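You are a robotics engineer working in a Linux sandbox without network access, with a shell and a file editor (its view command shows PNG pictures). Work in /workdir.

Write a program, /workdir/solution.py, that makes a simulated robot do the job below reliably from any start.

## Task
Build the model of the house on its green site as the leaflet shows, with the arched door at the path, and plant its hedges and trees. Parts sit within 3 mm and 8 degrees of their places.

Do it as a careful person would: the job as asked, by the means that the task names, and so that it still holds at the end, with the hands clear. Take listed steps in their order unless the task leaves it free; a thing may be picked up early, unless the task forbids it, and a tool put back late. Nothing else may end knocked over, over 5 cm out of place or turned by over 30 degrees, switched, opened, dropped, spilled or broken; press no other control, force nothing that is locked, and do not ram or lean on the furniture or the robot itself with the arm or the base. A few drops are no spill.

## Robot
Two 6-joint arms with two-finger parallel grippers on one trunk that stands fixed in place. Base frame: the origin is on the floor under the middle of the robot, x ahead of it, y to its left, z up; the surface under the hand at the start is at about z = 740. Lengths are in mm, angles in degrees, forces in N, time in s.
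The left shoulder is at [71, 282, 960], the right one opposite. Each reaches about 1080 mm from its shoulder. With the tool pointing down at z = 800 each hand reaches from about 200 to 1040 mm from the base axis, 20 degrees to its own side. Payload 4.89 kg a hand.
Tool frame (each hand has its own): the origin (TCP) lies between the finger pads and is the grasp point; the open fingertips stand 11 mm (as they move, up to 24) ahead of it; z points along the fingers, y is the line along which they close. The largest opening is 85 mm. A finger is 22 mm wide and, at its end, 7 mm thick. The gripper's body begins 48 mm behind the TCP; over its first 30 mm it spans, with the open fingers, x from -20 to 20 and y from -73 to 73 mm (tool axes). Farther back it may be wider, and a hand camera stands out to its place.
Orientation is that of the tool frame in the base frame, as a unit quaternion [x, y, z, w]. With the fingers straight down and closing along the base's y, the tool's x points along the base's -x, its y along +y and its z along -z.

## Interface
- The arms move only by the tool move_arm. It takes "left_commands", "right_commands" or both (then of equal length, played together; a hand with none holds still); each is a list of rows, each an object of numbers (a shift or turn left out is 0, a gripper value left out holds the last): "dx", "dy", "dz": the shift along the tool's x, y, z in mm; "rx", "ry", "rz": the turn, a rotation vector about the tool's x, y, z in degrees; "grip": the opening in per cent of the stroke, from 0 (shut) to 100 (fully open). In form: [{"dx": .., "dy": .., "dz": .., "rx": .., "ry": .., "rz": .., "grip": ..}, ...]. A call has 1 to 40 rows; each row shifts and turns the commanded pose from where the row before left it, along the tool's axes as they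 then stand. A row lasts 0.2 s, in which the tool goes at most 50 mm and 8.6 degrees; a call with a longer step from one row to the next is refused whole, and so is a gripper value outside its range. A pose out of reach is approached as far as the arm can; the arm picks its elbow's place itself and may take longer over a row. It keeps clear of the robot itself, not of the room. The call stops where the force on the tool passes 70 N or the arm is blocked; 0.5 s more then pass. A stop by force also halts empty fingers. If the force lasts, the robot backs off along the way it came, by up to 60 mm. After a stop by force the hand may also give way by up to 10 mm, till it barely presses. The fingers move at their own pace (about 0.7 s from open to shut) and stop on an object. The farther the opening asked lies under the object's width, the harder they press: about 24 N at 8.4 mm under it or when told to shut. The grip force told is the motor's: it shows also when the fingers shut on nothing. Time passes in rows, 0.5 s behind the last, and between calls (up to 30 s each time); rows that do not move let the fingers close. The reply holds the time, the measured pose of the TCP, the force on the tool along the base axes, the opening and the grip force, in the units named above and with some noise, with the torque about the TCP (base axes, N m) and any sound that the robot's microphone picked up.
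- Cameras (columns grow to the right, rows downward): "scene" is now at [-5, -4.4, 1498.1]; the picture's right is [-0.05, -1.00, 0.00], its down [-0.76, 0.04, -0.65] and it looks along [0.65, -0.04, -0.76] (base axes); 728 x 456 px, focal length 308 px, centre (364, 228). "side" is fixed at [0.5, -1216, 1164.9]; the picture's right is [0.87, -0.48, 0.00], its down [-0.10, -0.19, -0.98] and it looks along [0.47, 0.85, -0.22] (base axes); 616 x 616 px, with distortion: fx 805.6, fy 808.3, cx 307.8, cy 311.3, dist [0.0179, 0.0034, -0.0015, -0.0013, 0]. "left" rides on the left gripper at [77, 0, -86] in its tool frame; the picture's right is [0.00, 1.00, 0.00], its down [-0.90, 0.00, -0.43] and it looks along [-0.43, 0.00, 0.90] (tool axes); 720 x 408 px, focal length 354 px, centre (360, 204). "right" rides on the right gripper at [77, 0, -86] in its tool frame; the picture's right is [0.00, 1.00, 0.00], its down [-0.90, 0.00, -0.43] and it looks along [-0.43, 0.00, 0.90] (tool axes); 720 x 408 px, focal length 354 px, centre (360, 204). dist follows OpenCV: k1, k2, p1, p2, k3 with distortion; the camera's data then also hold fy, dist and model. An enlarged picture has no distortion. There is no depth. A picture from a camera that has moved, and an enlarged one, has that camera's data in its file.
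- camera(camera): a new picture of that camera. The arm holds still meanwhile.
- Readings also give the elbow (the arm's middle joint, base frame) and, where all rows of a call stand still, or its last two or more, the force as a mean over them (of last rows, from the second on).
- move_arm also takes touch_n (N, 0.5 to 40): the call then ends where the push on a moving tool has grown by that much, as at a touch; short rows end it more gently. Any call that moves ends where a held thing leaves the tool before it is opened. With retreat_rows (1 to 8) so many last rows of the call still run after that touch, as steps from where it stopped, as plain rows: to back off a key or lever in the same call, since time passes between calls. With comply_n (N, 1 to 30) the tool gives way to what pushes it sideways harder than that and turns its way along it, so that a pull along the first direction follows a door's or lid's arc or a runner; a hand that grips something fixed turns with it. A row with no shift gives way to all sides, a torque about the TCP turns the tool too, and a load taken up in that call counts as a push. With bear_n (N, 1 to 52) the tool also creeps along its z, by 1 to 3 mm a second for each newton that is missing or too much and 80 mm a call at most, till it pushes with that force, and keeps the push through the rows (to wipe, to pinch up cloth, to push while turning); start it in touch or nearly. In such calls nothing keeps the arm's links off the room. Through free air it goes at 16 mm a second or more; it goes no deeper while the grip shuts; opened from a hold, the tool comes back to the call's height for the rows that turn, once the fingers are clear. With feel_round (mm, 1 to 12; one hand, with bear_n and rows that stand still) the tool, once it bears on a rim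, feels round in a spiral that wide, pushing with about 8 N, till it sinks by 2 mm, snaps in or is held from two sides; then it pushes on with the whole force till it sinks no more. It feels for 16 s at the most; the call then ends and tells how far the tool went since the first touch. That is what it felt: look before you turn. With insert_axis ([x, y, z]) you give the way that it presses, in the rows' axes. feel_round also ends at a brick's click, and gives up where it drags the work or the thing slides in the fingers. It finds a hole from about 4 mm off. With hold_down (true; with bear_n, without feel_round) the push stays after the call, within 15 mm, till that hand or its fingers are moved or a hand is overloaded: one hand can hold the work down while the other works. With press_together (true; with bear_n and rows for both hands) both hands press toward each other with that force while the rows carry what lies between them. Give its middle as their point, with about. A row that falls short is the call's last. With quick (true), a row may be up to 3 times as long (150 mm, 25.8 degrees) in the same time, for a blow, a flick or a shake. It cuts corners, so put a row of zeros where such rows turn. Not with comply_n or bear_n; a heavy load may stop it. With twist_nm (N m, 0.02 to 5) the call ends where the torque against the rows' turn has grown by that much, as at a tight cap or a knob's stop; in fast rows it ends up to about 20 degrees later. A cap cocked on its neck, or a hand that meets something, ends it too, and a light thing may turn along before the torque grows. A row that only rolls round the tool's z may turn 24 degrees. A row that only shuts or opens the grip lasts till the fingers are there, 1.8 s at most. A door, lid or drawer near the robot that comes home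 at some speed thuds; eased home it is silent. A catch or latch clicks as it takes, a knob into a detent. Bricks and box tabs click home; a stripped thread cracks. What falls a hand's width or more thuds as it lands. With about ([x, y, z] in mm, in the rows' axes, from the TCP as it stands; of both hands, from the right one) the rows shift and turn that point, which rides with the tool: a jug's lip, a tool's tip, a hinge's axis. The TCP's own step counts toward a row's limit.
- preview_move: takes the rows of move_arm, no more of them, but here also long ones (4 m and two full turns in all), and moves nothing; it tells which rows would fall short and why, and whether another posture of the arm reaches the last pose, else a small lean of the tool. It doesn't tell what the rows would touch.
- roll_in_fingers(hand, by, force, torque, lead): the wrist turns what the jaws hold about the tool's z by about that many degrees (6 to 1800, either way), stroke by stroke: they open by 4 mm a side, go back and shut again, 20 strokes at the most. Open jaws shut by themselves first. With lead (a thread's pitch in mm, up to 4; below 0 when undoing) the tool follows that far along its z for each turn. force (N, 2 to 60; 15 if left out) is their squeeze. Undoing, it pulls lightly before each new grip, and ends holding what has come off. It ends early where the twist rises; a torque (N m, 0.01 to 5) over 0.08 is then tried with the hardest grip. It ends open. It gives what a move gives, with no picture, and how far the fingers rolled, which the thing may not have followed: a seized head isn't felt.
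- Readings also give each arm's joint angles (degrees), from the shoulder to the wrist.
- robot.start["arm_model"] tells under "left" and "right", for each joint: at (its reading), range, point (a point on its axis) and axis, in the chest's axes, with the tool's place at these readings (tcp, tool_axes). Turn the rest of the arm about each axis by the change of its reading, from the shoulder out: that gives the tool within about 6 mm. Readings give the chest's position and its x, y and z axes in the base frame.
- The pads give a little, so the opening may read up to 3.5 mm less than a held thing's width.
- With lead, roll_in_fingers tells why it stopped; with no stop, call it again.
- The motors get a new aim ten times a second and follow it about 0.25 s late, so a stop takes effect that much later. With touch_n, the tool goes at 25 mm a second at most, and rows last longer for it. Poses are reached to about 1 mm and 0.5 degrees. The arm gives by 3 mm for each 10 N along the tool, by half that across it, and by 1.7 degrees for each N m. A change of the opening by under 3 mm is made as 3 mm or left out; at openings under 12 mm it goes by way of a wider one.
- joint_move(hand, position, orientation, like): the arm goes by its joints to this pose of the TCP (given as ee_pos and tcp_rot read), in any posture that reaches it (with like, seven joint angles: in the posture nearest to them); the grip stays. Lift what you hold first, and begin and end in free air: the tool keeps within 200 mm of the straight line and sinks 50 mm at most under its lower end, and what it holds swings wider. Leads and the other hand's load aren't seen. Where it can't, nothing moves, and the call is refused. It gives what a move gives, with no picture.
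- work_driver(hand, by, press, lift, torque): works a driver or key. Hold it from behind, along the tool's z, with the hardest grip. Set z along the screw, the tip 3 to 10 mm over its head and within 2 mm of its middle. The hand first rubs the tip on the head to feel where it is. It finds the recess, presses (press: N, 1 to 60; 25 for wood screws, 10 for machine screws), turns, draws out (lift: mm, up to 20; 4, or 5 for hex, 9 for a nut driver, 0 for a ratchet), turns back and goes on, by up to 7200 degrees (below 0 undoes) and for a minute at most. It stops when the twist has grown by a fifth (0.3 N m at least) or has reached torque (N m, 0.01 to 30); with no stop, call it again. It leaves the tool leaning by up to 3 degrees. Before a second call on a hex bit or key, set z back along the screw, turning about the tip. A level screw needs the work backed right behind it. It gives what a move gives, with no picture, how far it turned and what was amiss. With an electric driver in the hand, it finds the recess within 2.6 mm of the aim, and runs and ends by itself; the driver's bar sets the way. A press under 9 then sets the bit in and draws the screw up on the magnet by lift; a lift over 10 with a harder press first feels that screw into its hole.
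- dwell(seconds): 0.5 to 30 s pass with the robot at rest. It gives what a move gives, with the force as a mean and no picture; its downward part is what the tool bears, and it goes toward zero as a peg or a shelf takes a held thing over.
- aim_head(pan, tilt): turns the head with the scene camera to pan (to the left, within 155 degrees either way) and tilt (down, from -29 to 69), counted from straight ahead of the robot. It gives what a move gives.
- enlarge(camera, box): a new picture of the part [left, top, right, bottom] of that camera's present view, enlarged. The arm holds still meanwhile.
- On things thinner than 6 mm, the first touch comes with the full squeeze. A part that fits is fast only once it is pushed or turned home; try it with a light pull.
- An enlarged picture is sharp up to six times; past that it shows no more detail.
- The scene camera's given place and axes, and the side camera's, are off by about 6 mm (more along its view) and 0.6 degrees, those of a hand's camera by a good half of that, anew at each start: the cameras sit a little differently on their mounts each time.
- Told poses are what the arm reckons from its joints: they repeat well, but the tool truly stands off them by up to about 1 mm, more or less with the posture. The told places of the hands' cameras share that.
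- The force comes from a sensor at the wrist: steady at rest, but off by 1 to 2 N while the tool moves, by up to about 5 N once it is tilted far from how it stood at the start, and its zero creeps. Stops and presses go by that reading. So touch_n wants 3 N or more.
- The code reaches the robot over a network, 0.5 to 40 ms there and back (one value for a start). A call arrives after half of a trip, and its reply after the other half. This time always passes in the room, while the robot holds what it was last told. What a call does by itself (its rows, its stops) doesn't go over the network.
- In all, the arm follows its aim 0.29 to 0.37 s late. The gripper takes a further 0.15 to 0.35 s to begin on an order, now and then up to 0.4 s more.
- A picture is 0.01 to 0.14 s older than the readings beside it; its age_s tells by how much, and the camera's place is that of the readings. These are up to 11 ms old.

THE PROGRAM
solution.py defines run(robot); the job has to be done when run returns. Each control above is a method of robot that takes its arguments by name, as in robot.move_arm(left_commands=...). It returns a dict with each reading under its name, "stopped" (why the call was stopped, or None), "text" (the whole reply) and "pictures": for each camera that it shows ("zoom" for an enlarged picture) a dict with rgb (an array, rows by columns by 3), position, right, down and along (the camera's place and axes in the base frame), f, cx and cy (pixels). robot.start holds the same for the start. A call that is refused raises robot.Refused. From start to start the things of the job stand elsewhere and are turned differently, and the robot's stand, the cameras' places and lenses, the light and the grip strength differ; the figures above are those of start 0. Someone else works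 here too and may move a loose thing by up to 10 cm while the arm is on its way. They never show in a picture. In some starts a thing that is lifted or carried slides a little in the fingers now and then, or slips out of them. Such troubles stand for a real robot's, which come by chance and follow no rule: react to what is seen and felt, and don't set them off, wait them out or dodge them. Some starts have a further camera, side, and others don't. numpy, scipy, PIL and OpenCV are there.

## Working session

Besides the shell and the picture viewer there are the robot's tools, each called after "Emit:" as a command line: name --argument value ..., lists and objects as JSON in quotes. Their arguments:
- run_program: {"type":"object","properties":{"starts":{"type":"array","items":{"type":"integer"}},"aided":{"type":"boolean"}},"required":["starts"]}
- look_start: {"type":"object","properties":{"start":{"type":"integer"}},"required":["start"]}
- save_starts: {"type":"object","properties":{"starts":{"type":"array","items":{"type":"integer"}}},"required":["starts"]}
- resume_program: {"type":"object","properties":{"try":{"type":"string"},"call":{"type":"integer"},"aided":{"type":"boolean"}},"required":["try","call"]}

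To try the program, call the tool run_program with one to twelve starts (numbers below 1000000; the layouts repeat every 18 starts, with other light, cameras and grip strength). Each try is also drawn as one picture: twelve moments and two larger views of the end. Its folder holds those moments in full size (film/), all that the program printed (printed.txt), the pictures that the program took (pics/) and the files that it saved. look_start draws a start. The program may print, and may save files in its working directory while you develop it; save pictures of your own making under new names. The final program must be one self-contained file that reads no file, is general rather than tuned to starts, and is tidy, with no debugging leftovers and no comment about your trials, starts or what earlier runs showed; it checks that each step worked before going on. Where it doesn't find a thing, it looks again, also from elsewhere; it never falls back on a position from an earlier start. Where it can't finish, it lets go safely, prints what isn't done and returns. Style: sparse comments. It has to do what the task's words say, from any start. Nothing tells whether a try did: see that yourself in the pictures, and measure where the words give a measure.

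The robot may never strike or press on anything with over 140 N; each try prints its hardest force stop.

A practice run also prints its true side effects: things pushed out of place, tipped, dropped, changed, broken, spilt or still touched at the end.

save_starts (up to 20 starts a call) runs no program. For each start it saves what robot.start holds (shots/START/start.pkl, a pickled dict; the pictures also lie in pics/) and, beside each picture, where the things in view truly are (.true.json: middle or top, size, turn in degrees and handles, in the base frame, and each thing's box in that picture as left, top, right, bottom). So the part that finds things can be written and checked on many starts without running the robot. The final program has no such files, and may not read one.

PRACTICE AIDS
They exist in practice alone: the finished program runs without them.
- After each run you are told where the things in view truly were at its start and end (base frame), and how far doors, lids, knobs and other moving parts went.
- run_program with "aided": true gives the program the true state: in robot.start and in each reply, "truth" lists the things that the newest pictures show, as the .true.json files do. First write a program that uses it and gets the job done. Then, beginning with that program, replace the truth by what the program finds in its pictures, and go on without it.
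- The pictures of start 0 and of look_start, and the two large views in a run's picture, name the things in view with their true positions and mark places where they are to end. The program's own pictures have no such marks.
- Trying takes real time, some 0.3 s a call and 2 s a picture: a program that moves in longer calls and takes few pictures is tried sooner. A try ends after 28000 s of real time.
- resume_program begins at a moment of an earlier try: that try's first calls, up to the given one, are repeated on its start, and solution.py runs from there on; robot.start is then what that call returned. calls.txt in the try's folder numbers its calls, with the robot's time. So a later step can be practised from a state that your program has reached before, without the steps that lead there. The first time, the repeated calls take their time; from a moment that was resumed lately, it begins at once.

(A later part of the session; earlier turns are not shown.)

```bash
cd /workdir && cat src/f_bench.py
```

```text
# ---------------------------------------------------------------- the bench: what is where

TABLE_HEIGHT = 740
SURE = 0.7
LEEWAY = 25  # under a carried part, which may slide in the fingers


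class Bench:
    """The robot's picture of the table, and its ways to bring that up to date."""

    def __init__(self, robot):
        self.robot = robot
        self.arms = [Arm(robot, 'left'), Arm(robot, 'right')]
        self.head = Eye(robot)
        self.eyes = {arm: Eye(robot, arm) for arm in self.arms}
        self.site = Part(SITE, np.eye(4))
        self.tray = Body(tray_shape(), parent=self.site)
        self.table = Body(Shape().solid(corners((-450, 550), (-900, 900), (TABLE - 30, TABLE))), parent=self.site)
        self.easel = Part(EASEL, np.eye(4))
        self.parts, self.lost, self.mistakes = [], [], []

    def at(self, *point):
        return apply(self.site.T, point)

    def things(self, but=None):
        return [body for body in (self.site, self.tray, self.table, self.easel, *self.parts) if body is not but]

    def covers(self):
        return [body for arm in self.arms for body in arm.bodies(3.0)]

    def other(self, arm):
        return self.arms[arm is self.arms[0]]

    def travel(self, arm, goal):
        """Takes the hand and its load to a pose, no higher than it must to pass over everything."""
        shapes = [(gripper(round(arm.width)), np.eye(4))]
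        if arm.load:
            shapes += [(arm.load.shape, inv(arm.hold))]
        bodies, start = self.things(arm.load) + self.other(arm).bodies()[-2:], arm.aim
        need = min(LEEWAY if arm.load else 16, 3 + gap(start, goal)[0] / 3 + gap(start, goal)[1])

        def least(poses, limit):
            return min(clearance(shape, T @ offset, bodies, limit) for T in poses for shape, offset in shapes)

        def legs(route):
            """The poses of each leg of a route from the start, if the arm can follow it."""
            out, joints = [], arm.joints
            with suppress(Trouble):
                for A, B in zip([start] + route, route):
                    poses, joints = arm.way(A, joints, B, 20)
                    out.append([A] + poses)
                return out

        def climbs(T, top, ways):
            """Ways up from T, first straight and then aside, that bring the hand no closer to things than need be."""
            rise = max(0, top - T[2, 3])
            for straight, aside in ways:
                low, high = shift(0, 0, min(rise, straight)) @ T, shift(aside + rise * Z) @ T
                stages = (T, low, least([T], 5) - 1), (low, high, least([low], need + 1) - 1)
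                if all(least(line(A, B, 15), limit) >= limit for A, B, limit in stages) and legs([high]):
                    yield [low, high]

        upward = [(330, 0 * X)]
        aslant = [(straight, apply(turn(Z, yaw), 110 * X)) for straight in (60, 0) for yaw in range(0, 360, 45)]
        for ways, top in itertools.product((upward, upward + aslant), min(start[2, 3], goal[2, 3]) + np.arange(0, 330, 15)):
            ups, downs = ([way for way in climbs(T, top, ways) if least(way[1:], need) >= need] for T in (start, goal))
            for up, down in itertools.product(ups[:5], downs[:5]):
                route = up + down[::-1] + [goal]
                if (poses := legs(route)) and least(poses[2], need) >= need:
                    return arm.go(*route, step=35 if arm.load else 45)
        raise Trouble('there is no free way')

    def park(self, arm):
        """Takes a hand to the side, from where its camera watches the site."""
        if gap(arm.aim, arm.home)[0] > 5:
            self.travel(arm, arm.home)
        if arm.width < 80 and not arm.load:
            arm.grip(85)

    def register(self, views):
        """Lines the pictures up with the site."""
        for view, (scale, reaches) in itertools.product(views, ((1.0, (4, 2.5)), (2.6, (2.5,)))):
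            small = view.near(view.ground(view.size / 2, self.at(0, 0, 0)[2]), scale)
            fit([(small, self.site), (small, self.tray)], {view.slack: view.play}, self.things(), reaches)
        return views

    def views_of(self, point, width, arm=None, own=True):
        """Close pictures of a point from the head, from the parked hand and from the working hand."""
        covers, views = self.covers(), []
        for eye in [self.head] + [self.eyes[a] for a in self.arms if a is not arm]:
            if eye.view.inside(eye.view.project(point), 10):
                views.append(eye.closeup(point, width, covers))
        if arm and own:
            views.append(self.eyes[arm].whole(covers))
        return self.register(views)

    def find_site(self):
        pan, tilt_down = self.robot.start['head pan, tilt']
        for aside in (0, 25, -25):
            if aside:
                self.robot.aim_head(pan=pan + aside, tilt=tilt_down)
            view = self.head.whole(self.covers())
            poses = search(view, SITE, [-Z], TABLE_HEIGHT + BOARD - TABLE, (), lambda p: np.hypot(*p.T[:2]) < 1200, 6)
            for _, site in settled(SITE, poses, [view], (), (20, 20, 3, 0.5, 0.5, 5))[:2]:
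                near = self.head.closeup(site.middle, 560, view.covers)
                match, site = settled(SITE, [site.T, site.T @ SITE.twins[0]], [near], (), (20, 20, 3, 0.5, 0.5, 5))[0]
                if match.quality > SURE:
                    self.site.T = placed(turn(Z, heading(site.T[:3, 0])), site.T[:3, 3])
                    return near
        raise Trouble('the site is not to be seen')

    def find_easel(self):
        view = self.head.closeup(self.at(170, 0, 80), 900, self.covers())
        poses = search(view, EASEL, [-Z], self.at(0, 0, TABLE)[2], (), lambda p: apply(inv(self.site.T), p)[:, 0] > 90, 5)
        guess = self.site.T @ shift(100, 0, TABLE)
        poses += [slide(view, Body(EASEL.shape, guess @ turn(Z, a)), 120) for a in range(-15, 16, 5)]
        match, easel = settled(EASEL, poses, [view], [self.site], (30, 30, 1, 0.5, 0.5, 8))[0]
        self.easel.T = easel.T if match.edges > 0.6 else guess

    def sight(self, view):
        """Moves a picture's camera freely till the site fits; tells what share of its edges do."""
        told, tried = view.slack.anchor, []
        view.slack.T, view.slack.anchor = told, None
        for T in (told, self.site.T @ inv(slide(view, self.site, 35)) @ told):
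            view.slack.T = T
            for scale, reaches in ((0.5, (6, 4, 2.5)), (2.6, (4, 2.5))):
                result = fit([(view.near(self.site.middle, scale), self.site)], {view.slack: (10, 10, 15, 2, 2, 2)}, (), reaches)
            tried.append((result.share(), view.slack.T))
        (share, view.slack.T), view.slack.anchor = max(tried, key=lambda pair: pair[0]), told
        return share

    def calibrate(self):
        """Finds the site, and how each camera truly sits, from views of the site from many sides."""
        for arm in self.arms:
            arm.go(shift(0, 0, max(0, arm.home[2, 3] - arm.aim[2, 3])) @ arm.aim, arm.home)
        views = [self.find_site()]
        self.find_easel()
        for arm in self.arms:
            for yaw, pitch in ((-90, 32), (-20, 48), (-20, 12), (60, 25)):
                poses = (looking_at(self.site.middle, 310, (s * yaw - 50 + 50 * s) * arm.outward, pitch) for s in np.linspace(1, 0, 11))
                pose = next((T for T in poses if arm.reaches(T) and clearance(gripper(85), T, self.things(), 20) >= 20), None)
                if pose is not None:
                    self.travel(arm, pose)
                    views.append(self.eyes[arm].whole(self.covers()))
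            arm.home = looking_at(self.at(-20, 0, 40), 620, -72 * arm.outward, 58)
            self.park(arm)
            self.other(arm).beside = [Body(gripper(85), arm.home)]
        for _ in range(2):
            shares = [self.sight(view) for view in views]
            good = [view for view, share in zip(views, shares) if share > 0.85 * max(shares)]
            free = {self.site: (20, 20, 20, 0.02, 0.02, 3), **{view.slack: view.play / 2 for view in good}}
            free.update({view.mount: (4, 4, 6, 0.5, 0.5, 0.5) for view in good})
            fit([(view, self.site) for view in good], free, (), (2.5, 2.5))
        for eye in (self.head, *self.eyes.values()):
            tones = []
            for view in (view for view in good if view.mount is eye.mount):
                uv, paints = view.skin(self.site)
                tones.append(view.sample(view.tones, uv[paints == 'white']))
            if not tones:
                raise Trouble('a camera does not show the site')
            eye.mount.white = np.median(np.vstack(tones), 0)[:2]
        pairs = [(view, body) for view in self.overview() for body in (self.site, self.tray)]
        fit(pairs, {self.head.mount: (4, 4, 6, 0.5, 0.5, 0.5)}, self.things(), (5, 3, 2.5))
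        for eye in self.eyes.values():
            view = eye.closeup(self.site.middle, 620, self.covers())
            self.sight(view)
            self.register([view])
            eye.parked = inv(view.slack.anchor) @ view.slack.T

    def overview(self):
        return [self.head.closeup(self.at(-115, y, 0), 620, self.covers()) for y in (290, 0, -310)]

    def slots(self, kind):
        """The poses of a kind in the stands and racks."""
        if kind.foot:
            spots = [(x, y, -19, a) for x, y, length in STANDS if length == kind.foot[0] for a in (-90, 90)[:3 - kind.order]]
        else:
            spots = [(x, y, -18.2, 0) for x, y in (COLUMN_HOLES if kind is COLUMN else RACK_HOLES)] * (not kind.order)
        return [self.site.T @ shift(x, y, z) @ turn(Z, a) for x, y, z, a in spots]

    def doubt(self, part, others):
        """How unlikely a pose is because the part would stick in other things or float, or was seen there in error before."""
        kind = part.kind
        socketed = any(kind.miss(part.T, T)[0] < 5 for T in self.slots(kind))
        parts = [body for body in others if body in self.parts and not (socketed and body.kind in (CANOPY, ROOF))]
        free = 0 if socketed else clearance(part.shape, part.T, others, 25)
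        known = any(other.kind is kind and max(kind.miss(other.T, part.T)) < 10 for other in self.mistakes)
        return 0.25 * (clearance(part.shape, part.T, parts, 0) < -2.6) + 0.02 * max(0, -free - 2) + 0.015 * max(0, free - 4) + 0.1 * known

    def on_table(self, points):
        x, y, _ = apply(inv(self.site.T), points).T
        behind = apply(inv(self.easel.T), points)
        return (np.abs(x + 60) < 320) & (np.abs(y) < 640) & ((behind[:, 0] < 30) | (np.abs(behind[:, 1]) > 215))

    def look_for(self, kind, views, searched, region, ways, bar):
        """Takes note of the missing parts of a kind that the pictures show well enough; ways lists sets of directions down."""
        others, poses, floor = self.things(), [], self.at(0, 0, BOARD)[2]
        for view, downs in itertools.product(searched, ways):
            if downs is kind.any_way:
                found = [lined_up(Body(kind.shape, T), view, views) for T in search(view, kind, downs, floor, others, region, 25)]
                poses += [T for _, T in sorted(found, key=lambda pair: -pair[0])[:8]]
            else:
                poses += search(view, kind, downs, floor, others, region, 5)
        poses = [kind.nearest(part.T, np.eye(4)) for _, part in settled(kind, poses, views, others, doubt=self.doubt)]
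        for match, part in settled(kind, distinct(kind.shape, poses, 5, 8), views, others, doubt=self.doubt):
            if self.missing(kind) and match.quality > bar - 0.1 and self.doubt(part, self.things()) < 0.2:
                match, part = best_twin(match, part, views, self.things(), self.doubt)
                if match.quality > bar and match.edges > SURE:
                    self.parts.append(part)

    def missing(self, kind):
        return sum(step[0] is kind for step in LEAFLET) - sum(part.kind is kind for part in self.parts)

    def covered(self, part):
        """Whether the part is built in, under others."""
        return False

    def survey(self, hands):
        """Looks over the table: forgets the parts that are no longer where they were and finds those not known."""
        for arm in self.arms:
            self.park(arm)
        views = self.overview()
        for arm in self.arms if hands else ():
            for x, y in ((-130, 40), (-90, 320)):
                self.travel(arm, looking_at(self.at(x, y * arm.outward, BOARD), 400, 0, 20))
                views.append(self.eyes[arm].whole(self.covers()))
            self.park(arm)
        self.register(views)
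        for part in [part for part in self.parts if not self.covered(part)]:
            match = settled(part.kind, [part.T], views, self.things(part), (1, 1, 1, 1, 1, 1))[0][0]
            if match.length > 60 and match.quality < SURE - 0.08:
                self.lose(part)
        kinds = sorted(dict.fromkeys(step[0] for step in LEAFLET), key=lambda kind: -kind.shape.radius)
        slots = [Part(kind, T) for kind in kinds for T in self.slots(kind)]
        for x in sorted({round(part.T[0, 3]) for part in slots}):
            row = [pair for part in slots if round(part.T[0, 3]) == x and self.missing(part.kind)
                   for pair in settled(part.kind, [part.T], views, self.things(), (0.5, 0.5, 0.3, 1, 1, 0.3))]
            for match, part in sorted(row, key=lambda pair: -pair[0].quality):
                if self.missing(part.kind) and match.quality - self.doubt(part, self.things()) > SURE + 0.06:
                    self.parts.append(part)
        for usual, kind in itertools.product((True, False), kinds):
            if self.missing(kind):
                self.look_for(kind, views, views, self.on_table, [kind.rests[:2] if usual else kind.rests], SURE + (0.12 if usual else 0.05))

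    def lose(self, part):
        self.parts.remove(part)
        self.lost.append(part)

    def hunt(self, kind, point):
        """Looks from several sides for a part that may lie any way up near a point."""
        point = np.r_[point[:2], self.at(0, 0, 0)[2]]
        for arm in self.arms:
            self.park(arm)
        views = self.views_of(point, 480)
        arm = min(self.arms, key=lambda arm: strain(arm, shift(point)))
        for choices in ([(0, 8), (0, 20), (0, 35)], [(yaw * arm.outward, 35) for yaw in (-90, 90, -45)]):
            pose = next((T for T in (looking_at(point, 380, *choice) for choice in choices) if arm.reaches(T, self.things())), None)
            if pose is not None:
                self.travel(arm, pose)
                views += self.register([self.eyes[arm].whole(self.covers())])
        self.park(arm)

        def nearby(points):
            return np.linalg.norm((points - point)[:, :2], axis=1) < 190
        self.look_for(kind, views, views[:1] + views[-2:], nearby, [kind.rests], SURE + 0.16)
        if self.missing(kind):
            self.look_for(kind, views, views[:1] + views[-2:], nearby, [kind.rests, kind.any_way], SURE + 0.02)

    def inspect(self, part, arm):
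        """Measures a loose part from close by, and follows it if it has been moved a little."""
        kind, others = part.kind, self.things(part)
        views = self.views_of(part.middle, 330, arm)
        poses = [part.T] + [slide(view, part, within, others) for view in (views[0], views[-1]) for within in (14, 110)]
        for by in (2, 1000):
            pairs = settled(kind, distinct(part.shape, poses, by, 5), views, others, (4, 4, 4, 5, 5, 5), self.doubt)
            poses = [fitted.T for _, fitted in pairs]
        match, best = best_twin(*pairs[0], views, others, self.doubt)
        if match.quality < SURE + (-0.04 if np.linalg.norm(best.middle - part.middle) < 5 else 0.06):
            self.lose(part)
            raise Trouble('it is not where it was')
        part.T = kind.nearest(best.T, part.T)

    def measure(self, part, poses, frame, deviations, support, views):
        """Fits a part, and what it is to stand on, to close pictures; the first of the poses is the likeliest."""
        others, tried = self.things(part), []
        for T in poses:
            body = Body(part.shape, T)
            for scale, reaches in ((1.0, (3,)), (2.6, (4, 2.5))):
                fit([(view.near(body.middle, scale), body) for view in views], {body: stiff(body, frame, deviations)}, others, reaches)
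            tried.append((hits(body, views, others) - 0.45, body.T))
        most = max(len(found) for found, _ in tried)
        _, T = max(tried, key=lambda pair: pair[0].sum() / most - min(0.03, apart(part.shape, pair[1], poses[0]) / 150))
        part.T = part.kind.nearest(T, poses[0])
        free = {part: stiff(part, frame, deviations), **{view.slack: view.play for view in views}}
        if support is not self.site:
            free[support] = (1.5, 1.5, 0.7, 0.3, 0.3, 1)
        for reaches in ((4,), (2.5,)):
            pairs = [(view.near(part.middle, 2.6), body) for view in views for body in {part, self.site, support}]
            fit(pairs, free, self.things(), reaches)
        return Match(part, views, others)

    def measure_load(self, arm, support, hoped=(), bar=0.55):
        """Finds out how the part sits in the fingers; tells whether the pictures show that clearly enough."""
        part = arm.load
        part.T = arm.pose @ inv(arm.hold)
        views = self.views_of(apply(part.T, Z * 15), 300, arm)
        rolls, deviations = ((0,), (3, 0.8, 3, 0.5, 3, 0.5)) if part.kind.order else ((-4, 0, 4), (3, 0.8, 3, 3, 3, 3))
        moved = slipped(views, part, arm.pose, rolls, self.things(part))
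        poses = [part.T, *hoped, *moved] + (trunk_ways(moved[0], views, self.things(part)) if part.kind is ROUND_TREE else [])
        clear = self.measure(part, poses, arm.pose, deviations, support, views).edges > bar
        if clear:
            arm.hold = inv(part.T) @ arm.pose
        part.T = arm.pose @ inv(arm.hold)
        return clear

    def check_load(self, arm, support):
        if not self.measure_load(arm, support):
            raise Trouble('it cannot be made out in the hand')
```

```bash
cd /workdir && cat src/g_build.py; cat x_debug.py snap.py
```

```text
# ---------------------------------------------------------------- building

class Builder(Bench):
    def __init__(self, robot):
        super().__init__(robot)
        self.placed = {}  # leaflet step: part
        self.tried = []  # the arms and holds that were used in vain on the present step

    def done(self, number):
        return self.placed.get(number) in self.parts

    def support(self, kind):
        return next((self.placed[n] for n, step in enumerate(LEAFLET) if step[0] is kind and n in self.placed), self.site)

    def place(self, number, ideal=False):
        """Where the part of a step goes: on its support as that stands, or as that should stand."""
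        kind, under, (x, y, z, yaw) = LEAFLET[number]
        base = self.support(under).T
        if under and ideal:
            base = self.place([step[0] for step in LEAFLET].index(under), True)
        return base @ shift(x, y, z - kind.depth) @ turn(Z, yaw)

    def slots(self, kind):
        numbers = [n for n, step in enumerate(LEAFLET) if step[0] is kind and all(self.done(m) for m in range(min(n, 14)))]
        return super().slots(kind) + [self.place(n) for n in numbers]

    def covered(self, part):
        built = [other for n, other in self.placed.items() if self.done(n) and other is not part]
        return part in self.placed.values() and clearance(part.shape, shift(0, 0, 14) @ part.T, built, 0) < -1.5

    def blind(self, arm, part, hold, width, T):
        """How many of the three cameras would not see the foot of the part, held with the tool at T."""
        body = Body(part.shape, T @ inv(hold))
        covers, foot = self.things(part) + [Body(gripper(width, 3.0), T)], apply(body.T, [Z * 8])
        eyes = [self.head.view.eye, apply(self.other(arm).home, CAMERA[:3, 3])]
        own = hidden(foot, apply(T, CAMERA[:3, 3]), covers + [body], 9)[0]
        return int(own) + sum(int(hidden(foot, eye, covers)[0]) for eye in eyes)

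    def source(self, part, T):
        def stale(arm, hold, width, T):
            return 2 * sum(arm is other and max(gap(hold, old)) < 20 for other, old in self.tried) ** 2
        return Spot(part.kind, T, self.things(part), (10, 16, 24), stale)

    def target(self, part, goal):
        def unseen(arm, hold, width, T):
            return 2 * max(0, self.blind(arm, part, hold, width, shift(0, 0, 35) @ T) - 1) ** 2
        return Spot(part.kind, goal, self.things(part), (8,), unseen)

    def pass_on(self, giver, hold, width, part, offers, spare=5.5):
        points = [self.at(x, y, z) for z in range(30, 230, 20) for x in (-120, -40, -180) for y in (230, -250, 0, 330, -350)]
        return relay(giver, hold, width, offers, part.kind, np.array(points), self.things(part), spare)

    def plan(self, part, goal):
        """How to take the part up: in a grip that suits the goal or else one from which the other hand can take it."""
        start, end = self.source(part, part.T), self.target(part, goal)
        if plan := direct_plan(self.arms, start, end):
            return plan
        offers = {arm: end.plans(self.other(arm), -X) for arm in self.arms}
        plans = [plan for arm in self.arms for plan in start.plans(arm, 3 * arm.aim[:3, 0])]
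        plans.sort(key=lambda plan: plan.cost + min([offer.cost for offer in offers[plan.arm]] + [100]))
        relayed = (plan for plan in plans if self.pass_on(plan.arm, plan.grip.T, plan.grip.width, part, offers[plan.arm]))
        return next(itertools.chain(relayed, plans), None)

    def touch_for(self, part, move):
        """An arm and its tool pose, with the shut fingers on top of the part, from which it can follow a move."""
        bodies, shut = self.things(part), gripper(0)
        arms = sorted(self.arms, key=lambda arm: strain(arm, part.T))
        for offset in sorted(corners(range(-30, 31, 6), range(-30, 31, 6), (0,)), key=np.linalg.norm):
            points = part.middle + offset + np.arange(60, -20, -0.5)[:, None] * Z
            under = hidden(points, points[0] + Z * 1e5, [part], 0)
            for yaw in range(0, 360, 30) if under.any() else ():
                T = backed(shift(points[under.argmax()]) @ turn(Z, yaw) @ DOWN, tip(0))
                poses = [shift(move * s + Z * z) @ T for s in (0, 0.33, 0.67, 1) for z in (0, 30)]
                if all(clearance(shut, P, bodies, 2) >= 2 for P in poses):
                    if arm := next((arm for arm in arms if all(arm.reaches(P, bodies) for P in poses[::7])), None):
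                        return arm, T

    def way_out(self, part):
        """The best level move that takes a hemmed-in part to where it can be gripped."""
        bodies, raised, options = self.things(part), shift(0, 0, 3) @ part.T, []
        least = clearance(part.shape, raised, bodies, 1) - 0.6
        for yaw in range(0, 360, 30):
            way = apply(turn(Z, yaw), X)
            for far in range(6, 127, 6):
                if clearance(part.shape, shift(way * far) @ raised, bodies, 1) < least or not self.on_table(part.middle + way[None] * (far + 100)):
                    break
                if far in (18, 30, 48, 78, 126):
                    T = shift(way * far) @ part.T
                    costs = [plan.cost for arm in self.arms for plan in self.source(part, T).plans(arm, 0 * X, 1)]
                    options.append((min(costs + [120 - far / 2]) + far / 3 + 30 * topples(part.shape, T, bodies), way * far))
        return [move for _, move in sorted(options, key=lambda option: option[0])]

    def pull_free(self, part):
        """Draws a part that cannot be gripped where it lies to a better place, under the shut fingertips."""
        for move in self.way_out(part)[:6]:
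            if found := self.touch_for(part, move):
                arm, T = found
                self.park(self.other(arm))
                arm.grip(0)
                self.travel(arm, backed(T, 25))
                if arm.feel(backed(T, -6), 4, 3):
                    arm.send([arm.aim] * 3 + line(arm.aim, shift(move) @ arm.aim, 3) + [shift(move) @ arm.aim] * 2, bear_n=7)
                    arm.aim, part.T = arm.pose, shift(move) @ part.T
                arm.send(line(arm.aim, backed(arm.aim, 30), 5))
                break
        self.lose(part)
        raise Trouble('there is no room to grip it')

    def approach(self, plan):
        arm, above = plan.arm, backed(plan.stance.T)
        wide = 85 if clearance(gripper(85), above, self.things(), 6) >= 6 else plan.stance.opening
        if abs(arm.width - wide) > 3:
            arm.grip(wide)
        self.travel(arm, above)

    def grasp(self, plan, part):
        """Closes in on the part from the stand-off; close to the ground, the fingers feel for that first."""
        arm, (_, T, opening) = plan.arm, plan.stance
        arm.grip(opening)
        self.travel(arm, backed(T))
        ground = [self.site, self.tray, self.table]
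        sink = next((d for d in np.arange(0, 3.6, 0.25) if clearance(gripper(opening), backed(T, -d), ground, 0.1) < 0.1), None)
        if sink is not None:
            touched = arm.feel(backed(T, -sink - 3), 5, 3)
            T, short = (backed(arm.pose, sink), (inv(T) @ arm.pose)[2, 3] < sink - 3.5) if touched else (T, False)
        else:
            touched = arm.feel(T, 6)
            T, short = (backed(arm.pose, 1), gap(arm.pose, T)[0] > 4) if touched else (T, False)
        if not short:
            arm.send(line(arm.aim, T, 4), 1)
            arm.grip(0)
        if short or not -5 < arm.width - plan.grip.width < 2.5:
            arm.grip(opening)
            arm.send(line(arm.aim, backed(plan.stance.T), 8), 1)
            raise Trouble('the fingers met something' if short else 'the grip missed')
        arm.load, arm.hold, part.T = part, plan.grip.T, arm.pose @ inv(plan.grip.T)

    def pick(self, part, goal):
        """Takes the part up, once a look from close by bears out where it lies."""
        arm = None
        for _ in range(6):
            plan = self.plan(part, goal) or self.pull_free(part)
            if plan.arm is arm and not moved and max(gap(arm.aim, backed(plan.stance.T))) < 20:
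                self.tried.append((arm, plan.grip.T))
                self.grasp(plan, part)
                arm.send(line(arm.aim, shift(0, 0, 35) @ arm.aim, 5), 1)
                return arm
            arm, before = plan.arm, part.T
            self.park(self.other(arm))
            self.approach(plan)
            self.inspect(part, arm)
            moved = max(part.kind.miss(before, part.T)) > 20
        raise Trouble('it does not keep still')

    def hand_over(self, giver, goal):
        """Lets the other hand take the part in a grip that suits the goal."""
        part, taker, width = giver.load, self.other(giver), round(giver.width)
        offers = self.target(part, goal).plans(taker, -X)
        for _ in range(3):
            plan = self.pass_on(giver, giver.hold, width, part, offers) or self.pass_on(giver, giver.hold, width, part, offers, 3.5)
            if not plan:
                raise Trouble('it sits badly in the fingers')
            shown = plan.stance.T @ inv(plan.grip.T)
            self.travel(giver, shown @ giver.hold)
            self.check_load(giver, self.site)
            if max(gap(part.T, shown)) < 5:
                break
        self.approach(plan._replace(stance=plan.stance._replace(T=part.T @ plan.grip.T)))
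        self.check_load(giver, self.site)
        self.grasp(plan._replace(stance=plan.stance._replace(T=part.T @ plan.grip.T)), part)
        self.release(giver, min(85, width + 12))
        self.park(giver)
        return taker

    def put_down(self, arm):
        """Lays the held part on a free spot and lets go."""
        part, bodies, width = arm.load, self.things(arm.load), round(arm.width)
        turns = [align(part.T[:3, :3] @ rest, -Z) @ placed(part.T, (0, 0, 0)) for rest in part.kind.rests]
        turns = [R for R in turns if tilt(R @ arm.hold) < 50] + [placed(part.T, (0, 0, 0))]
        points = [self.at(x, y, BOARD) for x in range(-190, 60, 30) for y in range(-360, 420, 30)]
        for R, point in itertools.product(turns, sorted(points, key=lambda p: np.linalg.norm(p - part.middle))):
            hull = apply(R, part.shape.hull)
            T = placed(R, point - np.r_[hull[:, :2].mean(0), hull[:, 2].min() - 2])
            if clearance(part.shape, T, [body for body in bodies if body is not self.tray], 12) >= 12 and clearance(part.shape, T, bodies, 1) >= 1:
                if room(T @ arm.hold, width, min(85, width + 16), bodies) > 1 and arm.reaches(backed(T @ arm.hold), bodies):
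                    self.travel(arm, shift(0, 0, 30) @ T @ arm.hold)
                    break
        arm.feel(shift(0, 0, self.at(0, 0, TABLE)[2] - arm.aim[2, 3]) @ arm.aim, 4, 3)
        self.release(arm, min(85, width + 16))
        self.lose(part)

    def headroom(self, part, goal, support):
        """How high over its place the part is clear of everything."""
        bodies = [body for body in self.things(part) if body is not support]
        tight = [z for z in range(120) if clearance(part.shape, shift(0, 0, z) @ goal, bodies, 2.5) < 2.5]
        return max(tight + [part.kind.depth])

    def ease_in(self, arm, goal, headroom):
        """Sets a square foot in corner first, so that the rim of its socket lines it up."""
        kind, bodies = arm.load.kind, self.things(arm.load)
        length, width = kind.foot
        between_walls = headroom > 30
        pitch = 2 if between_walls else np.degrees(np.arcsin(8 / length))
        roll = np.degrees(np.arctan(1.3 / width))
        if between_walls:
            stages = [(-4, -0.3, -2.2, pitch, roll), (1.6, -0.3, -2.2, pitch, roll), (2.2, -0.3, 1.3, pitch, roll),
                      (3.5, 0, 0.9, pitch, 0), (5.5, 0, 0.25, 0, 0)]
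        else:
            stages = [(-4, -3, -2.2, pitch, roll), (1.6, -3, -2.2, pitch, roll), (2.2, -3, 1.3, pitch, roll),
                      (4.8, -3, 0.9, pitch, 0), (4.8, 1.3, 0.25, pitch, 0), (5.5, 0.9, 0.25, 0, 0)]

        def merit(choice):
            poses = [goal @ corner_first(kind, *choice, *stage) for stage in stages]
            hand = min(clearance(gripper(round(arm.width) + 2), T @ arm.hold, bodies, 4) for T in poses[1:5])
            outward = (apply(goal, Y * choice[1]) - goal[:3, 3]) @ unit(goal[:3, 3] - self.site.T[:3, 3])
            return 10 * all(arm.reaches(T @ arm.hold) for T in poses) + hand + outward + choice[0] * arm.hold[0, 3] / 50
        end, side = max(itertools.product((-1, 1), repeat=2), key=merit)
        poses = [corner_first(kind, end, side, *stage) for stage in stages]
        if between_walls:
            top = headroom - 2 - kind.depth
            entry = [(-5, -2.5, 4), (3, -2.5, 4), (3, 1.5, 4), (9, 1.3, 0), (16, 0, 0)]
            poses[:0] = [shift(0, 0, top) @ corner_first(kind, end, side, deep, along, 0, lean, 0) for deep, along, lean in entry]
        for pose in poses:
            T = goal @ pose @ arm.hold
            if not arm.send(line(arm.aim, T, 4, 1.5) + [T], touch_n=14):
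                return False
        return True

    def drop_in(self, arm, goal):
        """Lowers a chamfered foot into its hole, trying round about where it stands on the rim."""
        depth = arm.load.kind.depth
        ring = [r * np.array([np.cos(t), np.sin(t), 0]) for r, n in ((0, 1), (1.7, 4)) for t in np.arange(n) * 2 * np.pi / n]
        for offset in ring:
            T = shift(offset) @ goal @ arm.hold
            over = shift(0, 0, depth + 3) @ T
            if offset.any():
                arm.send(line(arm.aim, shift(0, 0, 4) @ arm.aim, 4))
            if arm.send(line(arm.aim, over, 5, 2) + [over] * 2, touch_n=10):
                arm.feel(shift(0, 0, 1) @ T, 7, 2)
            if arm.pose[2, 3] - T[2, 3] < depth - 3:
                return True
        return False

    def hover(self, arm, place, support):
        """Holds the part, freshly measured, over its place; gives the arm that has it by then, and its stance there."""
        part, facing_way, shown = arm.load, -X, False
        for _ in range(8):
            stance = self.target(part, place()).stance(arm, arm.hold, round(arm.width), 45, facing_way)
            if not stance:
                arm, facing_way, shown = self.hand_over(arm, place()), -X, False
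                continue
            over = shift(0, 0, self.headroom(part, place(), support) + LEEWAY) @ stance.T
            if not shown and not part.kind.order:
                raised = (shift(0, 0, z) @ over for z in range(0, 130, 25))
                T = min(raised, key=lambda T: max(1, self.blind(arm, part, arm.hold, round(arm.width), T)) + 3 * (not arm.reaches(T)))
            else:
                T = over
            self.travel(arm, T)
            before, facing_way, shown = part.T, 10 * arm.aim[:3, 0], True
            self.check_load(arm, support)
            if max(gap(T, over)) < 1 and max(part.kind.miss(part.T, before)) < 5:
                return arm, stance
        raise Trouble('it does not keep still in the fingers')

    def deliver(self, arm, place, support, ideal):
        """Sets the held part in at a place and lets go once it is seen to be home."""
        part, kind = arm.load, arm.load.kind
        for _ in range(4):
            arm, stance = self.hover(arm, place, support)
            headroom = self.headroom(part, place(), support)
            goal, final = (kind.nearest(T, part.T) for T in (place(), ideal))
            if self.ease_in(arm, goal, headroom) if kind.foot else self.drop_in(arm, goal):
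                arm.feel(shift(0, 0, -1.5) @ placed(final, np.r_[final[:2, 3], goal[2, 3]]) @ arm.hold, 8, 1.5)
                self.measure_load(arm, support, [goal], 0.8)
                foot = part.shape.hull[part.shape.hull[:, 2] == 0]
                if apply(inv(place()) @ part.T, foot)[:, 2].max() < 2.2:
                    self.release(arm, stance.opening)
                    return arm
            arm.send(line(arm.aim, shift(0, 0, headroom + LEEWAY) @ arm.aim, 5))
        raise Trouble('it does not go in')

    def release(self, arm, opening):
        arm.grip(opening)
        arm.load = None
        arm.send(line(arm.aim, backed(arm.aim), 8), 1)

    def askew(self, number, views):
        """By how many degrees a wall leans in its groove."""
        part = self.placed[number]
        place = part.kind.nearest(self.place(number), part.T)
        poses = [place @ turn(X, lean) for lean in (0, -6, 6)]
        self.measure(part, poses, place, (1, 0.5, 0.5, 4, 1, 1), self.support(LEAFLET[number][1]), views)
        return abs(angle(part.T[:3, 1], Z) - 90)

    def straighten(self, number):
        part = self.placed[number]
        plan = direct_plan(self.arms, self.source(part, part.T), self.target(part, self.place(number)))
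        if not plan:
            raise Trouble('a leaning wall is out of reach')
        self.approach(plan)
        self.grasp(plan, part)
        upright = part.kind.nearest(self.place(number), part.T) @ plan.arm.hold
        plan.arm.send(line(plan.arm.aim, upright, 2, 1.5), 2, touch_n=14)
        self.release(plan.arm, plan.grip.width + 8)

    def true_up(self, cover):
        """Stands up the walls under a floor or roof that were pushed aslant as their neighbours went in."""
        walls = [n for n, step in enumerate(LEAFLET[:cover]) if step[0].foot and step[1] is LEAFLET[cover][1]]
        for tolerance in (3.5, 3.5, 4.5, 5.5):
            for arm in self.arms:
                self.park(arm)
            views = self.views_of(self.place(cover)[:3, 3] - 25 * Z, 320)
            lean, worst = max((self.askew(number, views), number) for number in walls)
            if lean < tolerance:
                return
            self.straighten(worst)
        raise Trouble('a wall under it keeps leaning')

    def loose_parts(self, kind):
        return [part for part in self.parts if part.kind is kind and part not in self.placed.values()]

    def find(self, kind):
        """Makes sure that a loose part of the kind is known, looking ever more widely."""
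        if not self.loose_parts(kind):
            self.survey(True)
        for x, y in itertools.product((-150, 60), (0, 240, -240, 480, -480)):
            if not self.loose_parts(kind):
                self.hunt(kind, self.at(x, y, 0))
        if not self.loose_parts(kind):
            raise Trouble('it is not to be seen')

    def carry_out(self, number):
        kind, under, _ = LEAFLET[number]
        support, ideal = self.support(under), self.place(number, True)
        self.find(kind)
        part = min(self.loose_parts(kind), key=lambda part: np.linalg.norm(part.middle - ideal[:3, 3]))
        far, turned = kind.miss(part.T, ideal)
        arm = None
        if far > 2.5 or turned > 5:
            if kind in (CANOPY, ROOF):
                self.true_up(number)
            arm = self.deliver(self.pick(part, ideal), lambda: self.place(number), support, ideal)
        views, poses = self.views_of(part.middle, 300, arm), [kind.nearest(self.place(number), part.T), part.T]
        match = self.measure(part, poses, part.T, (1.5, 1.5, 1, 2, 2, 2), support, views)
        far, turned = kind.miss(part.T, ideal)
        if match.edges < SURE - 0.05 or far > 2.5 or turned > 6:
            self.lose(part)
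            raise Trouble('it does not sit right')
        part.T = kind.nearest(part.T, ideal)
        self.placed[number], self.tried = part, []

    def free(self, arm):
        """Lays down what the hand holds and lifts it clear."""
        if arm.load:
            self.put_down(arm)
        if gap(arm.aim, arm.home)[0] > 5 and arm.aim[2, 3] < self.at(0, 0, 160)[2]:
            arm.feel(shift(0, 0, 50) @ arm.aim, 20, 5)

    def recover(self):
        """Frees the hands and finds out where things are now."""
        for arm in self.arms:
            self.free(arm)
        self.follow_up()
        self.survey(False)
        self.follow_up()

    def follow_up(self):
        """Looks for each lost part near where it was last known to be."""
        while self.lost:
            part = self.lost.pop()
            if self.missing(part.kind):
                self.hunt(part.kind, part.middle)
            if self.missing(part.kind):
                self.mistakes.append(part)

    def assemble(self):
        tries, upset = Counter(), False
        while todo := [number for number in range(len(LEAFLET)) if not self.done(number)]:
            try:
                if upset:
                    self.recover()
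                    upset = False
                    continue
                self.carry_out(todo[0])
                if len(todo) == 1:
                    self.recover()
            except Trouble as trouble:
                print(f'{LEAFLET[todo[0]][0].name}: {trouble}')
                if isinstance(trouble, Dropped):
                    self.lose(trouble.part)
                tries[todo[0]], upset = tries[todo[0]] + 1, True
                if tries[todo[0]] > 8:
                    raise


def run(robot):
    builder = Builder(robot)
    try:
        builder.calibrate()
        builder.survey(True)
        builder.assemble()
    except (Trouble, robot.Refused) as trouble:
        print('Stopped:', trouble)
        for arm in builder.arms:
            with suppress(Trouble, robot.Refused):
                builder.free(arm)
                builder.park(arm)
    left = [step[0].name for number, step in enumerate(LEAFLET) if not builder.done(number)]
    print('Not in place: ' + ', '.join(left) if left else 'The house is built and planted.')


os.makedirs('o', exist_ok=True)
LOG = open('log.txt', 'w')
def log(*a):
    print(f'[{Tap.n}]', *a, file=LOG, flush=True)
class Tap:
    n = 0
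    truth = None
    def __init__(self, robot):
        self.robot, self.Refused = robot, robot.Refused
        self.start = robot.start
        self.out = open('replies.pkl', 'wb'); self.keep(robot.start)
    def keep(self, r):
        r = dict(r); r['pictures'] = {k: {a: b for a, b in v.items() if a != 'rgb'} for k, v in r.get('pictures', {}).items()}
        pickle.dump(r, self.out); self.out.flush()
    def __getattr__(self, name):
        def call(**k):
            r = getattr(self.robot, name)(**k); Tap.n += 1; self.keep(r)
            if r.get('truth'): Tap.truth = r['truth']
            return r
        return call
def wrap(cls, name, after):
    f = getattr(cls, name)
    def g(self, *a, **k):
        t = time.process_time(); r = f(self, *a, **k); after(self, r, time.process_time() - t, *a, **k); return r
    setattr(cls, name, g)
def rel(T): return twist(inv(B.site.T) @ T)
NAMES = {'porch column': 'column', 'flat roof': 'roof'}
def true_miss(part):
    out = []
    for t in Tap.truth or []:
        if NAMES.get(t['name'], t['name']) == part.kind.name:
            out.append(np.r_[part.middle - t['centre'], t['tilt']])
    return min(out, key=lambda v: np.abs(v[:3]).sum()) if out else ''
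def after_send(a, ok, t, poses, rest=0, **o):
    want = poses[-1] if poses else a.aim
    log('  send', a.side[0], len(poses), o.get('touch_n', ''), 'miss', a.pose[:3, 3] - want[:3, 3], twist(a.pose @ inv(want))[3:], 'F', a.force, 'T', np.round(np.array(a.reply[a.side + '_wrist_torque']) * 100).astype(int), 'w', a.width, '' if ok else 'STOP ' + str(a.reply['stopped']).split(':', 1)[-1][:60] + str(a.joints if not a.reply['stopped'] else ''))
wrap(Arm, 'send', after_send)
wrap(Arm, 'grip', lambda a, r, t, o: log('  grip', o, a.width, a.force, a.reply['stopped'] or ''))
wrap(Bench, 'calibrate', lambda b, r, t: log('CAL', f'{t:.0f}s', twist(b.site.T).round(2).tolist(), 'easel', rel(b.easel.T), *[twist(e.mount.T) for e in (b.head, *b.eyes.values())]))
def after_survey(b, r, t, hands):
    log('SURVEY', f'{t:.0f}s', 'missing', [k.name for k in {s[0] for s in LEAFLET} if b.missing(k)])
    for p in b.parts if not b.placed else ():
        if p not in b.placed.values() and min([max(p.kind.miss(p.T, T)) for T in b.slots(p.kind)] + [9]) > 3: log('   ', p.kind.name, rel(shift(p.middle))[:3], 'tilt', round(angle(p.T[:3, 2], Z)), true_miss(p))
wrap(Bench, 'survey', after_survey)
wrap(Bench, 'inspect', lambda b, r, t, p, a: log(' inspect', f'{t:.0f}s', rel(p.T), true_miss(p)))
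def show(p): return p and f'{p.arm.side} {p.cost:.1f} {apply(p.grip.T, Z * tip(p.grip.width))} w{p.grip.width} stance {p.stance.cost:.1f} t{tilt(p.stance.T):.0f} o{p.stance.opening}'
wrap(Builder, 'plan', lambda b, p, t, *a: log(' plan', f'{t:.0f}s', show(p)))
wrap(Builder, 'pass_on', lambda b, p, t, *a: p and log(' relay', f'{t:.0f}s', show(p), rel(p.stance.T)[:3]))
wrap(Builder, 'way_out', lambda b, r, t, p: log('WAY OUT', f'{t:.0f}s', *[m[:2] for m in r[:4]]))
wrap(Builder, 'askew', lambda b, r, t, n, v: log(' askew', n, round(r, 1)))
wrap(Builder, 'straighten', lambda b, r, t, n: log('STRAIGHTEN', n))
wrap(Builder, 'put_down', lambda b, p, t, *a: log('PUT DOWN'))
def after_hunt(b, r, t, kind, point):
    log('HUNT', f'{t:.0f}s', kind.name, 'missing', b.missing(kind), *[(rel(shift(p.middle))[:3], round(angle(p.T[:3, 2], Z)), true_miss(p)) for p in b.parts[-1:] if p.kind is kind])
    cv2.imwrite(f'o/{Tap.n}.jpg', overlay(LAST[:1] + LAST[-2:], b.parts[-1], b.things()))
wrap(Bench, 'hunt', after_hunt)
wrap(Bench, 'measure', lambda b, m, t, p, poses, fr, dv, s, views: log(' measure', f'{m.edges:.2f}/{m.colours:.2f}', len(views), rel(p.T), rel(s.T) if s is not b.site else '', true_miss(p)))
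_vo = Bench.views_of
def vo(self, *a, **k):
    global LAST
    LAST = _vo(self, *a, **k); return LAST
Bench.views_of = vo
def drawn(name, part):
    f = getattr(Bench, name)
    def g(self, *a):
        if name != 'measure': snapshot(self, f'o/{Tap.n}_{name}.pkl')
        try: return f(self, *a)
        finally:
            if part: cv2.imwrite(f'o/{Tap.n}.jpg', overlay(LAST, a[0], self.things(), [self.site]))
    setattr(Bench, name, g)
drawn('measure', 1); drawn('inspect', 1); drawn('measure_load', 0); drawn('survey', 0); drawn('hunt', 0)
_ml = Bench.measure_load
def ml(self, arm, *a):
    old = arm.hold; r = _ml(self, arm, *a); log(' in hand', twist(inv(arm.hold) @ old), '' if r else 'UNCLEAR'); return r
Bench.measure_load = ml
_co = Builder.carry_out
def co(self, number):
    log('STEP', number, LEAFLET[number][0].name); snapshot(self, f'o/{Tap.n}_step.pkl')
    try: _co(self, number)
    except Trouble as e:
        log('TROUBLE', e); raise
    if os.path.exists('/workdir/stop.txt') and number >= int(open('/workdir/stop.txt').read()): log('DONE', number); raise SystemError
    log('DONE', number, np.array(LEAFLET[number][0].miss(self.placed[number].T, self.place(number, True))))
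Builder.carry_out = co
_init = Builder.__init__
def init(self, robot):
    global B
    B = self; _init(self, robot)
Builder.__init__ = init
_run = run
def run(robot):
    t = time.time()
    try:
        if os.path.exists('/workdir/resume.txt'):
            global B
            name = open('/workdir/resume.txt').read().strip(); Tap.n = int(name.split('/')[-1].split('_')[0])
            B = restore(name, Tap(robot)); B.assemble()
        else: _run(Tap(robot))
    except Exception:
        log(traceback.format_exc()); print(traceback.format_exc()[-600:])
    print(f'{time.time() - t:.0f}s real, cpu {time.process_time():.0f}, {Tap.n} calls, placed', len(B.placed))


import pickle, json, os, time, sys, traceback
np.set_printoptions(suppress=True, precision=1, linewidth=220)
def _named():
    g = globals(); out = {}
    for k, v in list(g.items()):
        if isinstance(v, type) and v.__module__ == Kind.__module__: out[k] = v
        if isinstance(v, Kind): out[k] = v; out[k + '.shape'] = v.shape
    return out
def snapshot(b, name):
    ids = {id(v): k for k, v in _named().items()}; ids[id(b.robot)] = 'robot'; ids[id(b.tray.shape)] = 'tray'
    class P(pickle.Pickler):
        def persistent_id(self, o):
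            if isinstance(o, np.ndarray) and o.dtype == np.uint8 and o.ndim == 3: return ('rgb', o.shape)
            return ids.get(id(o))
    with open(name, 'wb') as f: P(f).dump(b)
def restore(name, robot):
    names = _named(); names['robot'] = robot; names['tray'] = tray_shape()
    class U(pickle.Unpickler):
        def persistent_load(self, k): return np.zeros(k[1], np.uint8) if isinstance(k, tuple) else names[k]
    b = U(open(name, 'rb')).load(); b.__dict__.setdefault('tried', [])
    for a in b.arms:
        if not hasattr(a, 'beside'): a.beside = [Body(gripper(85), b.other(a).home)]; a.limits[2, 0] += 14
    return b
def overlay(views, part, others, extra=()):
    ims = []
    for v in views:
        im = (255 * (v.rgb[:, :, ::-1] / 255.) ** 0.8).astype(np.uint8)
        for b, good in [(part, (255, 255, 0))] + [(x, (255, 0, 255)) for x in extra]:
            p, uv, n, _ = v.outline(b, others, 6)
            if len(p):
                for q, o in zip(uv, np.abs(v.steps(uv, n, 3)[0]).min(1)):
                    cv2.circle(im, (int(q[0] * 8 - 4), int(q[1] * 8 - 4)), 9, good if o < 1.6 else (0, 0, 255), -1, cv2.LINE_AA, 3)
        ims.append(cv2.resize(im, (660, 400), interpolation=cv2.INTER_AREA))
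    return np.hstack(ims)
```

```bash
cd /workdir && cat t9.py | head -60; cat dev.py; cat ed.py; cat end.py; cat lg.sh; ls runs; du -sh runs; df -h /workdir | tail -1
```

```text
from dev import *
import re
for run in sys.argv[1:]:
    L=open(f'runs/{run}/log.txt').read()
    for f in sorted(glob.glob(f'runs/{run}/o/*_measure_load.pkl'),key=lambda f:int(f.split('/')[-1].split('_')[0])):
        n=int(f.split('/')[-1].split('_')[0]); b=restore(f,Fake('runs/'+run,n)); a=[a for a in b.arms if a.load][0]; old=a.hold
        step=int([m for m in re.finditer(r'\[(\d+)\] STEP (\d+)',L) if int(m[1])<=n][-1][2]); sup=b.support(LEAFLET[step][1])
        ms=[m for m in re.finditer(r'\[(\d+)\]  in hand \[(.*)\]',L) if n<int(m[1])<=n+3]
        if not ms: continue
        was=np.array(ms[0][2].split(),float); hoped=[a.load.kind.nearest(b.place(step),a.load.T)] if a.load.kind.miss(a.load.T,b.place(step))[0]<8 else []
        try: b.measure_load(a,sup,hoped)
        except Trouble as e: print(run,n,e); continue
        now=twist(inv(a.hold)@old)
        if np.abs(now-was).max()>0.8: print(run,n,a.load.kind.name,was,now.round(1),flush=True)
import glob, json, pickle, time, sys
from lib import *
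from tools import load
np.set_printoptions(suppress=True,precision=2,linewidth=200)
NAMES={'arched wall':ARCHED,'stone wall':STONE,'long slatted wall':LONG_SLATTED,'short white wall':SHORT_WHITE,'tall glazed wall':TALL_GLAZED,'short slatted wall':SHORT_SLATTED,'low glazed wall':LOW_GLAZED,'partition':PARTITION,'staircase':STAIRS,'porch column':COLUMN,'canopy floor':CANOPY,'flat roof':ROOF,'chimney':CHIMNEY,'hedge':HEDGE}
def folder(k): return sorted(glob.glob(f'runs/01[123]_start{k}'))[-1]+'/'
def truths(things):
    out=[]
    for t in things:
        if t['name'] not in NAMES: continue
        kind=NAMES[t['name']]; R=turn(Z,t['yaw']+(90 if kind in (STAIRS,CANOPY,ROOF) else 0))
        out.append((kind,placed(R,t['centre']-apply(R,kind.shape.middle)),t['tilt']))
    return out
def truth(k):
    out=truths(json.load(open(f'shots/{k}/pics/000_scene.true.json'))['things'])
    return out, shift([T for kd,T,_ in out if kd is STONE][0][:3,3]-[20,242,-19])
def draw(view, bodies, others=(), gain=1.3, z=2):
    im = (255*(view.rgb[:,:,::-1]/255.)**(1/gain)).astype(np.uint8); im=cv2.resize(im,None,fx=z,fy=z,interpolation=cv2.INTER_CUBIC)
    for b in bodies:
        p,uv,n,_=view.outline(b,others,4)
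        if not len(p): continue
        off,st=view.steps(uv,n,3)
        for q,o in zip(uv,np.abs(off).min(1)):
            cv2.circle(im,(int(q[0]*z*8-4),int(q[1]*z*8-4)),6*z,(255,255,0) if o<1.3 else (0,0,255),-1,cv2.LINE_AA,3)
    return im
def mosaic(ims,out,cols=2,w=720):
    ims=[cv2.resize(i,(w,int(w*0.6)),interpolation=cv2.INTER_AREA) for i in ims]
    while len(ims)%cols: ims.append(ims[0]*0)
    cv2.imwrite(out,np.vstack([np.hstack(ims[i:i+cols]) for i in range(0,len(ims),cols)]))
class Fake:
    def __init__(self,run,n):
        self.run,self.n,self.R=run,n,[]
        f=open(run+'/replies.pkl','rb')
        while True:
            try: self.R.append(pickle.load(f))
            except EOFError: break
        files=sorted((f for f in glob.glob(run+'/pics/*.png') if '/000_' not in f),key=lambda f:int(f.split('/')[-1].split('_')[0]))
        calls=[i for i,r in enumerate(self.R) if i and r['pictures']]
        self.files=dict(zip(calls[::-1],files[::-1])); self.start=dict(self.R[0]); self.start['pictures']={k:dict(v,rgb=np.zeros((int(v['cy']*2),int(v['cx']*2),3),np.uint8)) for k,v in self.R[0]['pictures'].items()}
    def reply(self,n):
        r=dict(self.R[n]); r['pictures']={k:dict(v,rgb=cv2.imread(self.files[n])[:,:,::-1].copy()) for k,v in r['pictures'].items()}
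        return r
    def __getattr__(self,name):
        def call(**k):
            self.n+=1; return self.reply(self.n)
        return call
def state(run,n):
    run=glob.glob(f'runs/{run}*')[0]; return restore(glob.glob(f'{run}/o/{n}_*.pkl')[0],Fake(run,n))
class Skip(Fake):
    """moves are ignored; each picture is the next recorded one"""
    def bind(self,b):
        self.b=b; b.travel=lambda *a:None; b.park=lambda *a:None
        for a in b.arms: a.go=lambda *x,**k:None
        cov=b.covers
        def covers():
            n=min([i for i in self.files if i>self.n] or [self.n])
            while 'left_ee_pos' not in self.R[n]: n-=1
            for a in b.arms: a.read(self.R[n])
            return cov()
        b.covers=covers
        return b
    def __getattr__(self,name):
        def call(**k):
            self.n=min(i for i in self.files if i>self.n); return self.reply(self.n)
        return call
def skip(run,n):
    run=glob.glob(f'runs/{run}*')[0]; f=Skip(run,n); b=restore(glob.glob(f'{run}/o/{n}_*.pkl')[0],f)
    for k in ('lost','mistakes'): b.__dict__.setdefault(k,[])
    for e in (b.head,*b.eyes.values()): e.__dict__.setdefault('parked',None)
    return f.bind(b)
class Ed:
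    def __init__(self,p): self.p='/workdir/'+p; self.s=open(self.p).read()
    def rep(self,a,b):
        assert self.s.count(a)==1,(self.s.count(a),a)
        self.s=self.s.replace(a,b); return self
    def cut(self,a,b,new):
        i=self.s.index(a); j=self.s.index(b,i) if b else len(self.s); self.s=self.s[:i]+new+self.s[j:]; return self
    def __enter__(self): return self
    def __exit__(self,t,*a):
        if t is None: open(self.p,'w').write(self.s)
import sys,glob,cv2,numpy as np
ims=[]
for a in sys.argv[1:]:
  for run in sorted(glob.glob(f'runs/{a}*')):
    fs=sorted(glob.glob(run+'/pics/*.png'),key=lambda f:int(f.split('/')[-1].split('_')[0]))
    im=cv2.imread(fs[-2]); im=(255*(im/255.)**0.75).astype(np.uint8); h,w=im.shape[:2]
    im=cv2.resize(im[:int(h*.78),int(w*.15):int(w*.85)],(640,450),interpolation=cv2.INTER_CUBIC); cv2.putText(im,run[5:],(5,440),0,0.6,(255,0,0),2); ims.append(im)
while len(ims)%3: ims.append(ims[0]*0)
cv2.imwrite('v/a.jpg',np.vstack([np.hstack(ims[i:i+3]) for i in range(0,len(ims),3)]))
#!/bin/bash
# lg.sh run from to
awk -v a=${2:-0} -v b=${3:-99999} '{n=substr($1,2)+0; if ($1 !~ /^\[[0-9]+\]$/) n=p; p=n; if (n>=a && n<=b) print}' runs/$1*/log.txt | sed 's/  */ /g; s/\[ /[/g; s/ \]/]/g' | cut -c1-${W:-150}
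002_start1
003_start1
004_start1
005_start1
006_start1
007_start1
008_start1
009_start1
010_start1
011_start0
011_start9
012_start1
012_start2
012_start3
012_start4
012_start5
012_start6
012_start7
012_start8
013_start10
013_start11
013_start12
013_start13
013_start14
013_start15
013_start16
013_start17
014_start1
015_start1
015_start4
016_start1
016_start4
017_start2
017_start3
017_start5
017_start6
018_start2
018_start3
018_start5
018_start6
019_start6
020_start10
020_start11
020_start12
020_start7
020_start8
020_start9
021_start7
022_start7
023_start13
023_start14
023_start15
023_start16
023_start17
023_start8
3.8G	runs
/dev/vda        252G  5.3G   76G   7% /
```

```bash
cd /workdir && grep -l "HUNT.*slatted" runs/*/log.txt | while read f; do echo $f; grep "HUNT.*slatted" $f | cut -c1-200; done
```

```text
runs/018_start3/log.txt
[367] HUNT 5s long slatted wall missing 0 (array([-65.9, 242.2,   7.7]), 0, array([ 0.2, -0.4, -0.5,  0. ]))
runs/018_start5/log.txt
[406] HUNT 31s long slatted wall missing 0 (array([-79.6, 241.7,   8.8]), 34, array([ 1.2,  0.7, -1.6, 35. ]))
[417] HUNT 34s long slatted wall missing 0 (array([-79.7, 241.9,   8.7]), 34, array([ 1.2,  0.8, -1.6, 35. ]))
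runs/020_start8/log.txt
[420] HUNT 56s short slatted wall missing 0 (array([ 15.1, 182.5,  -3.2]), 84, array([-0.3, -0.6, -1.1, 84. ]))
```

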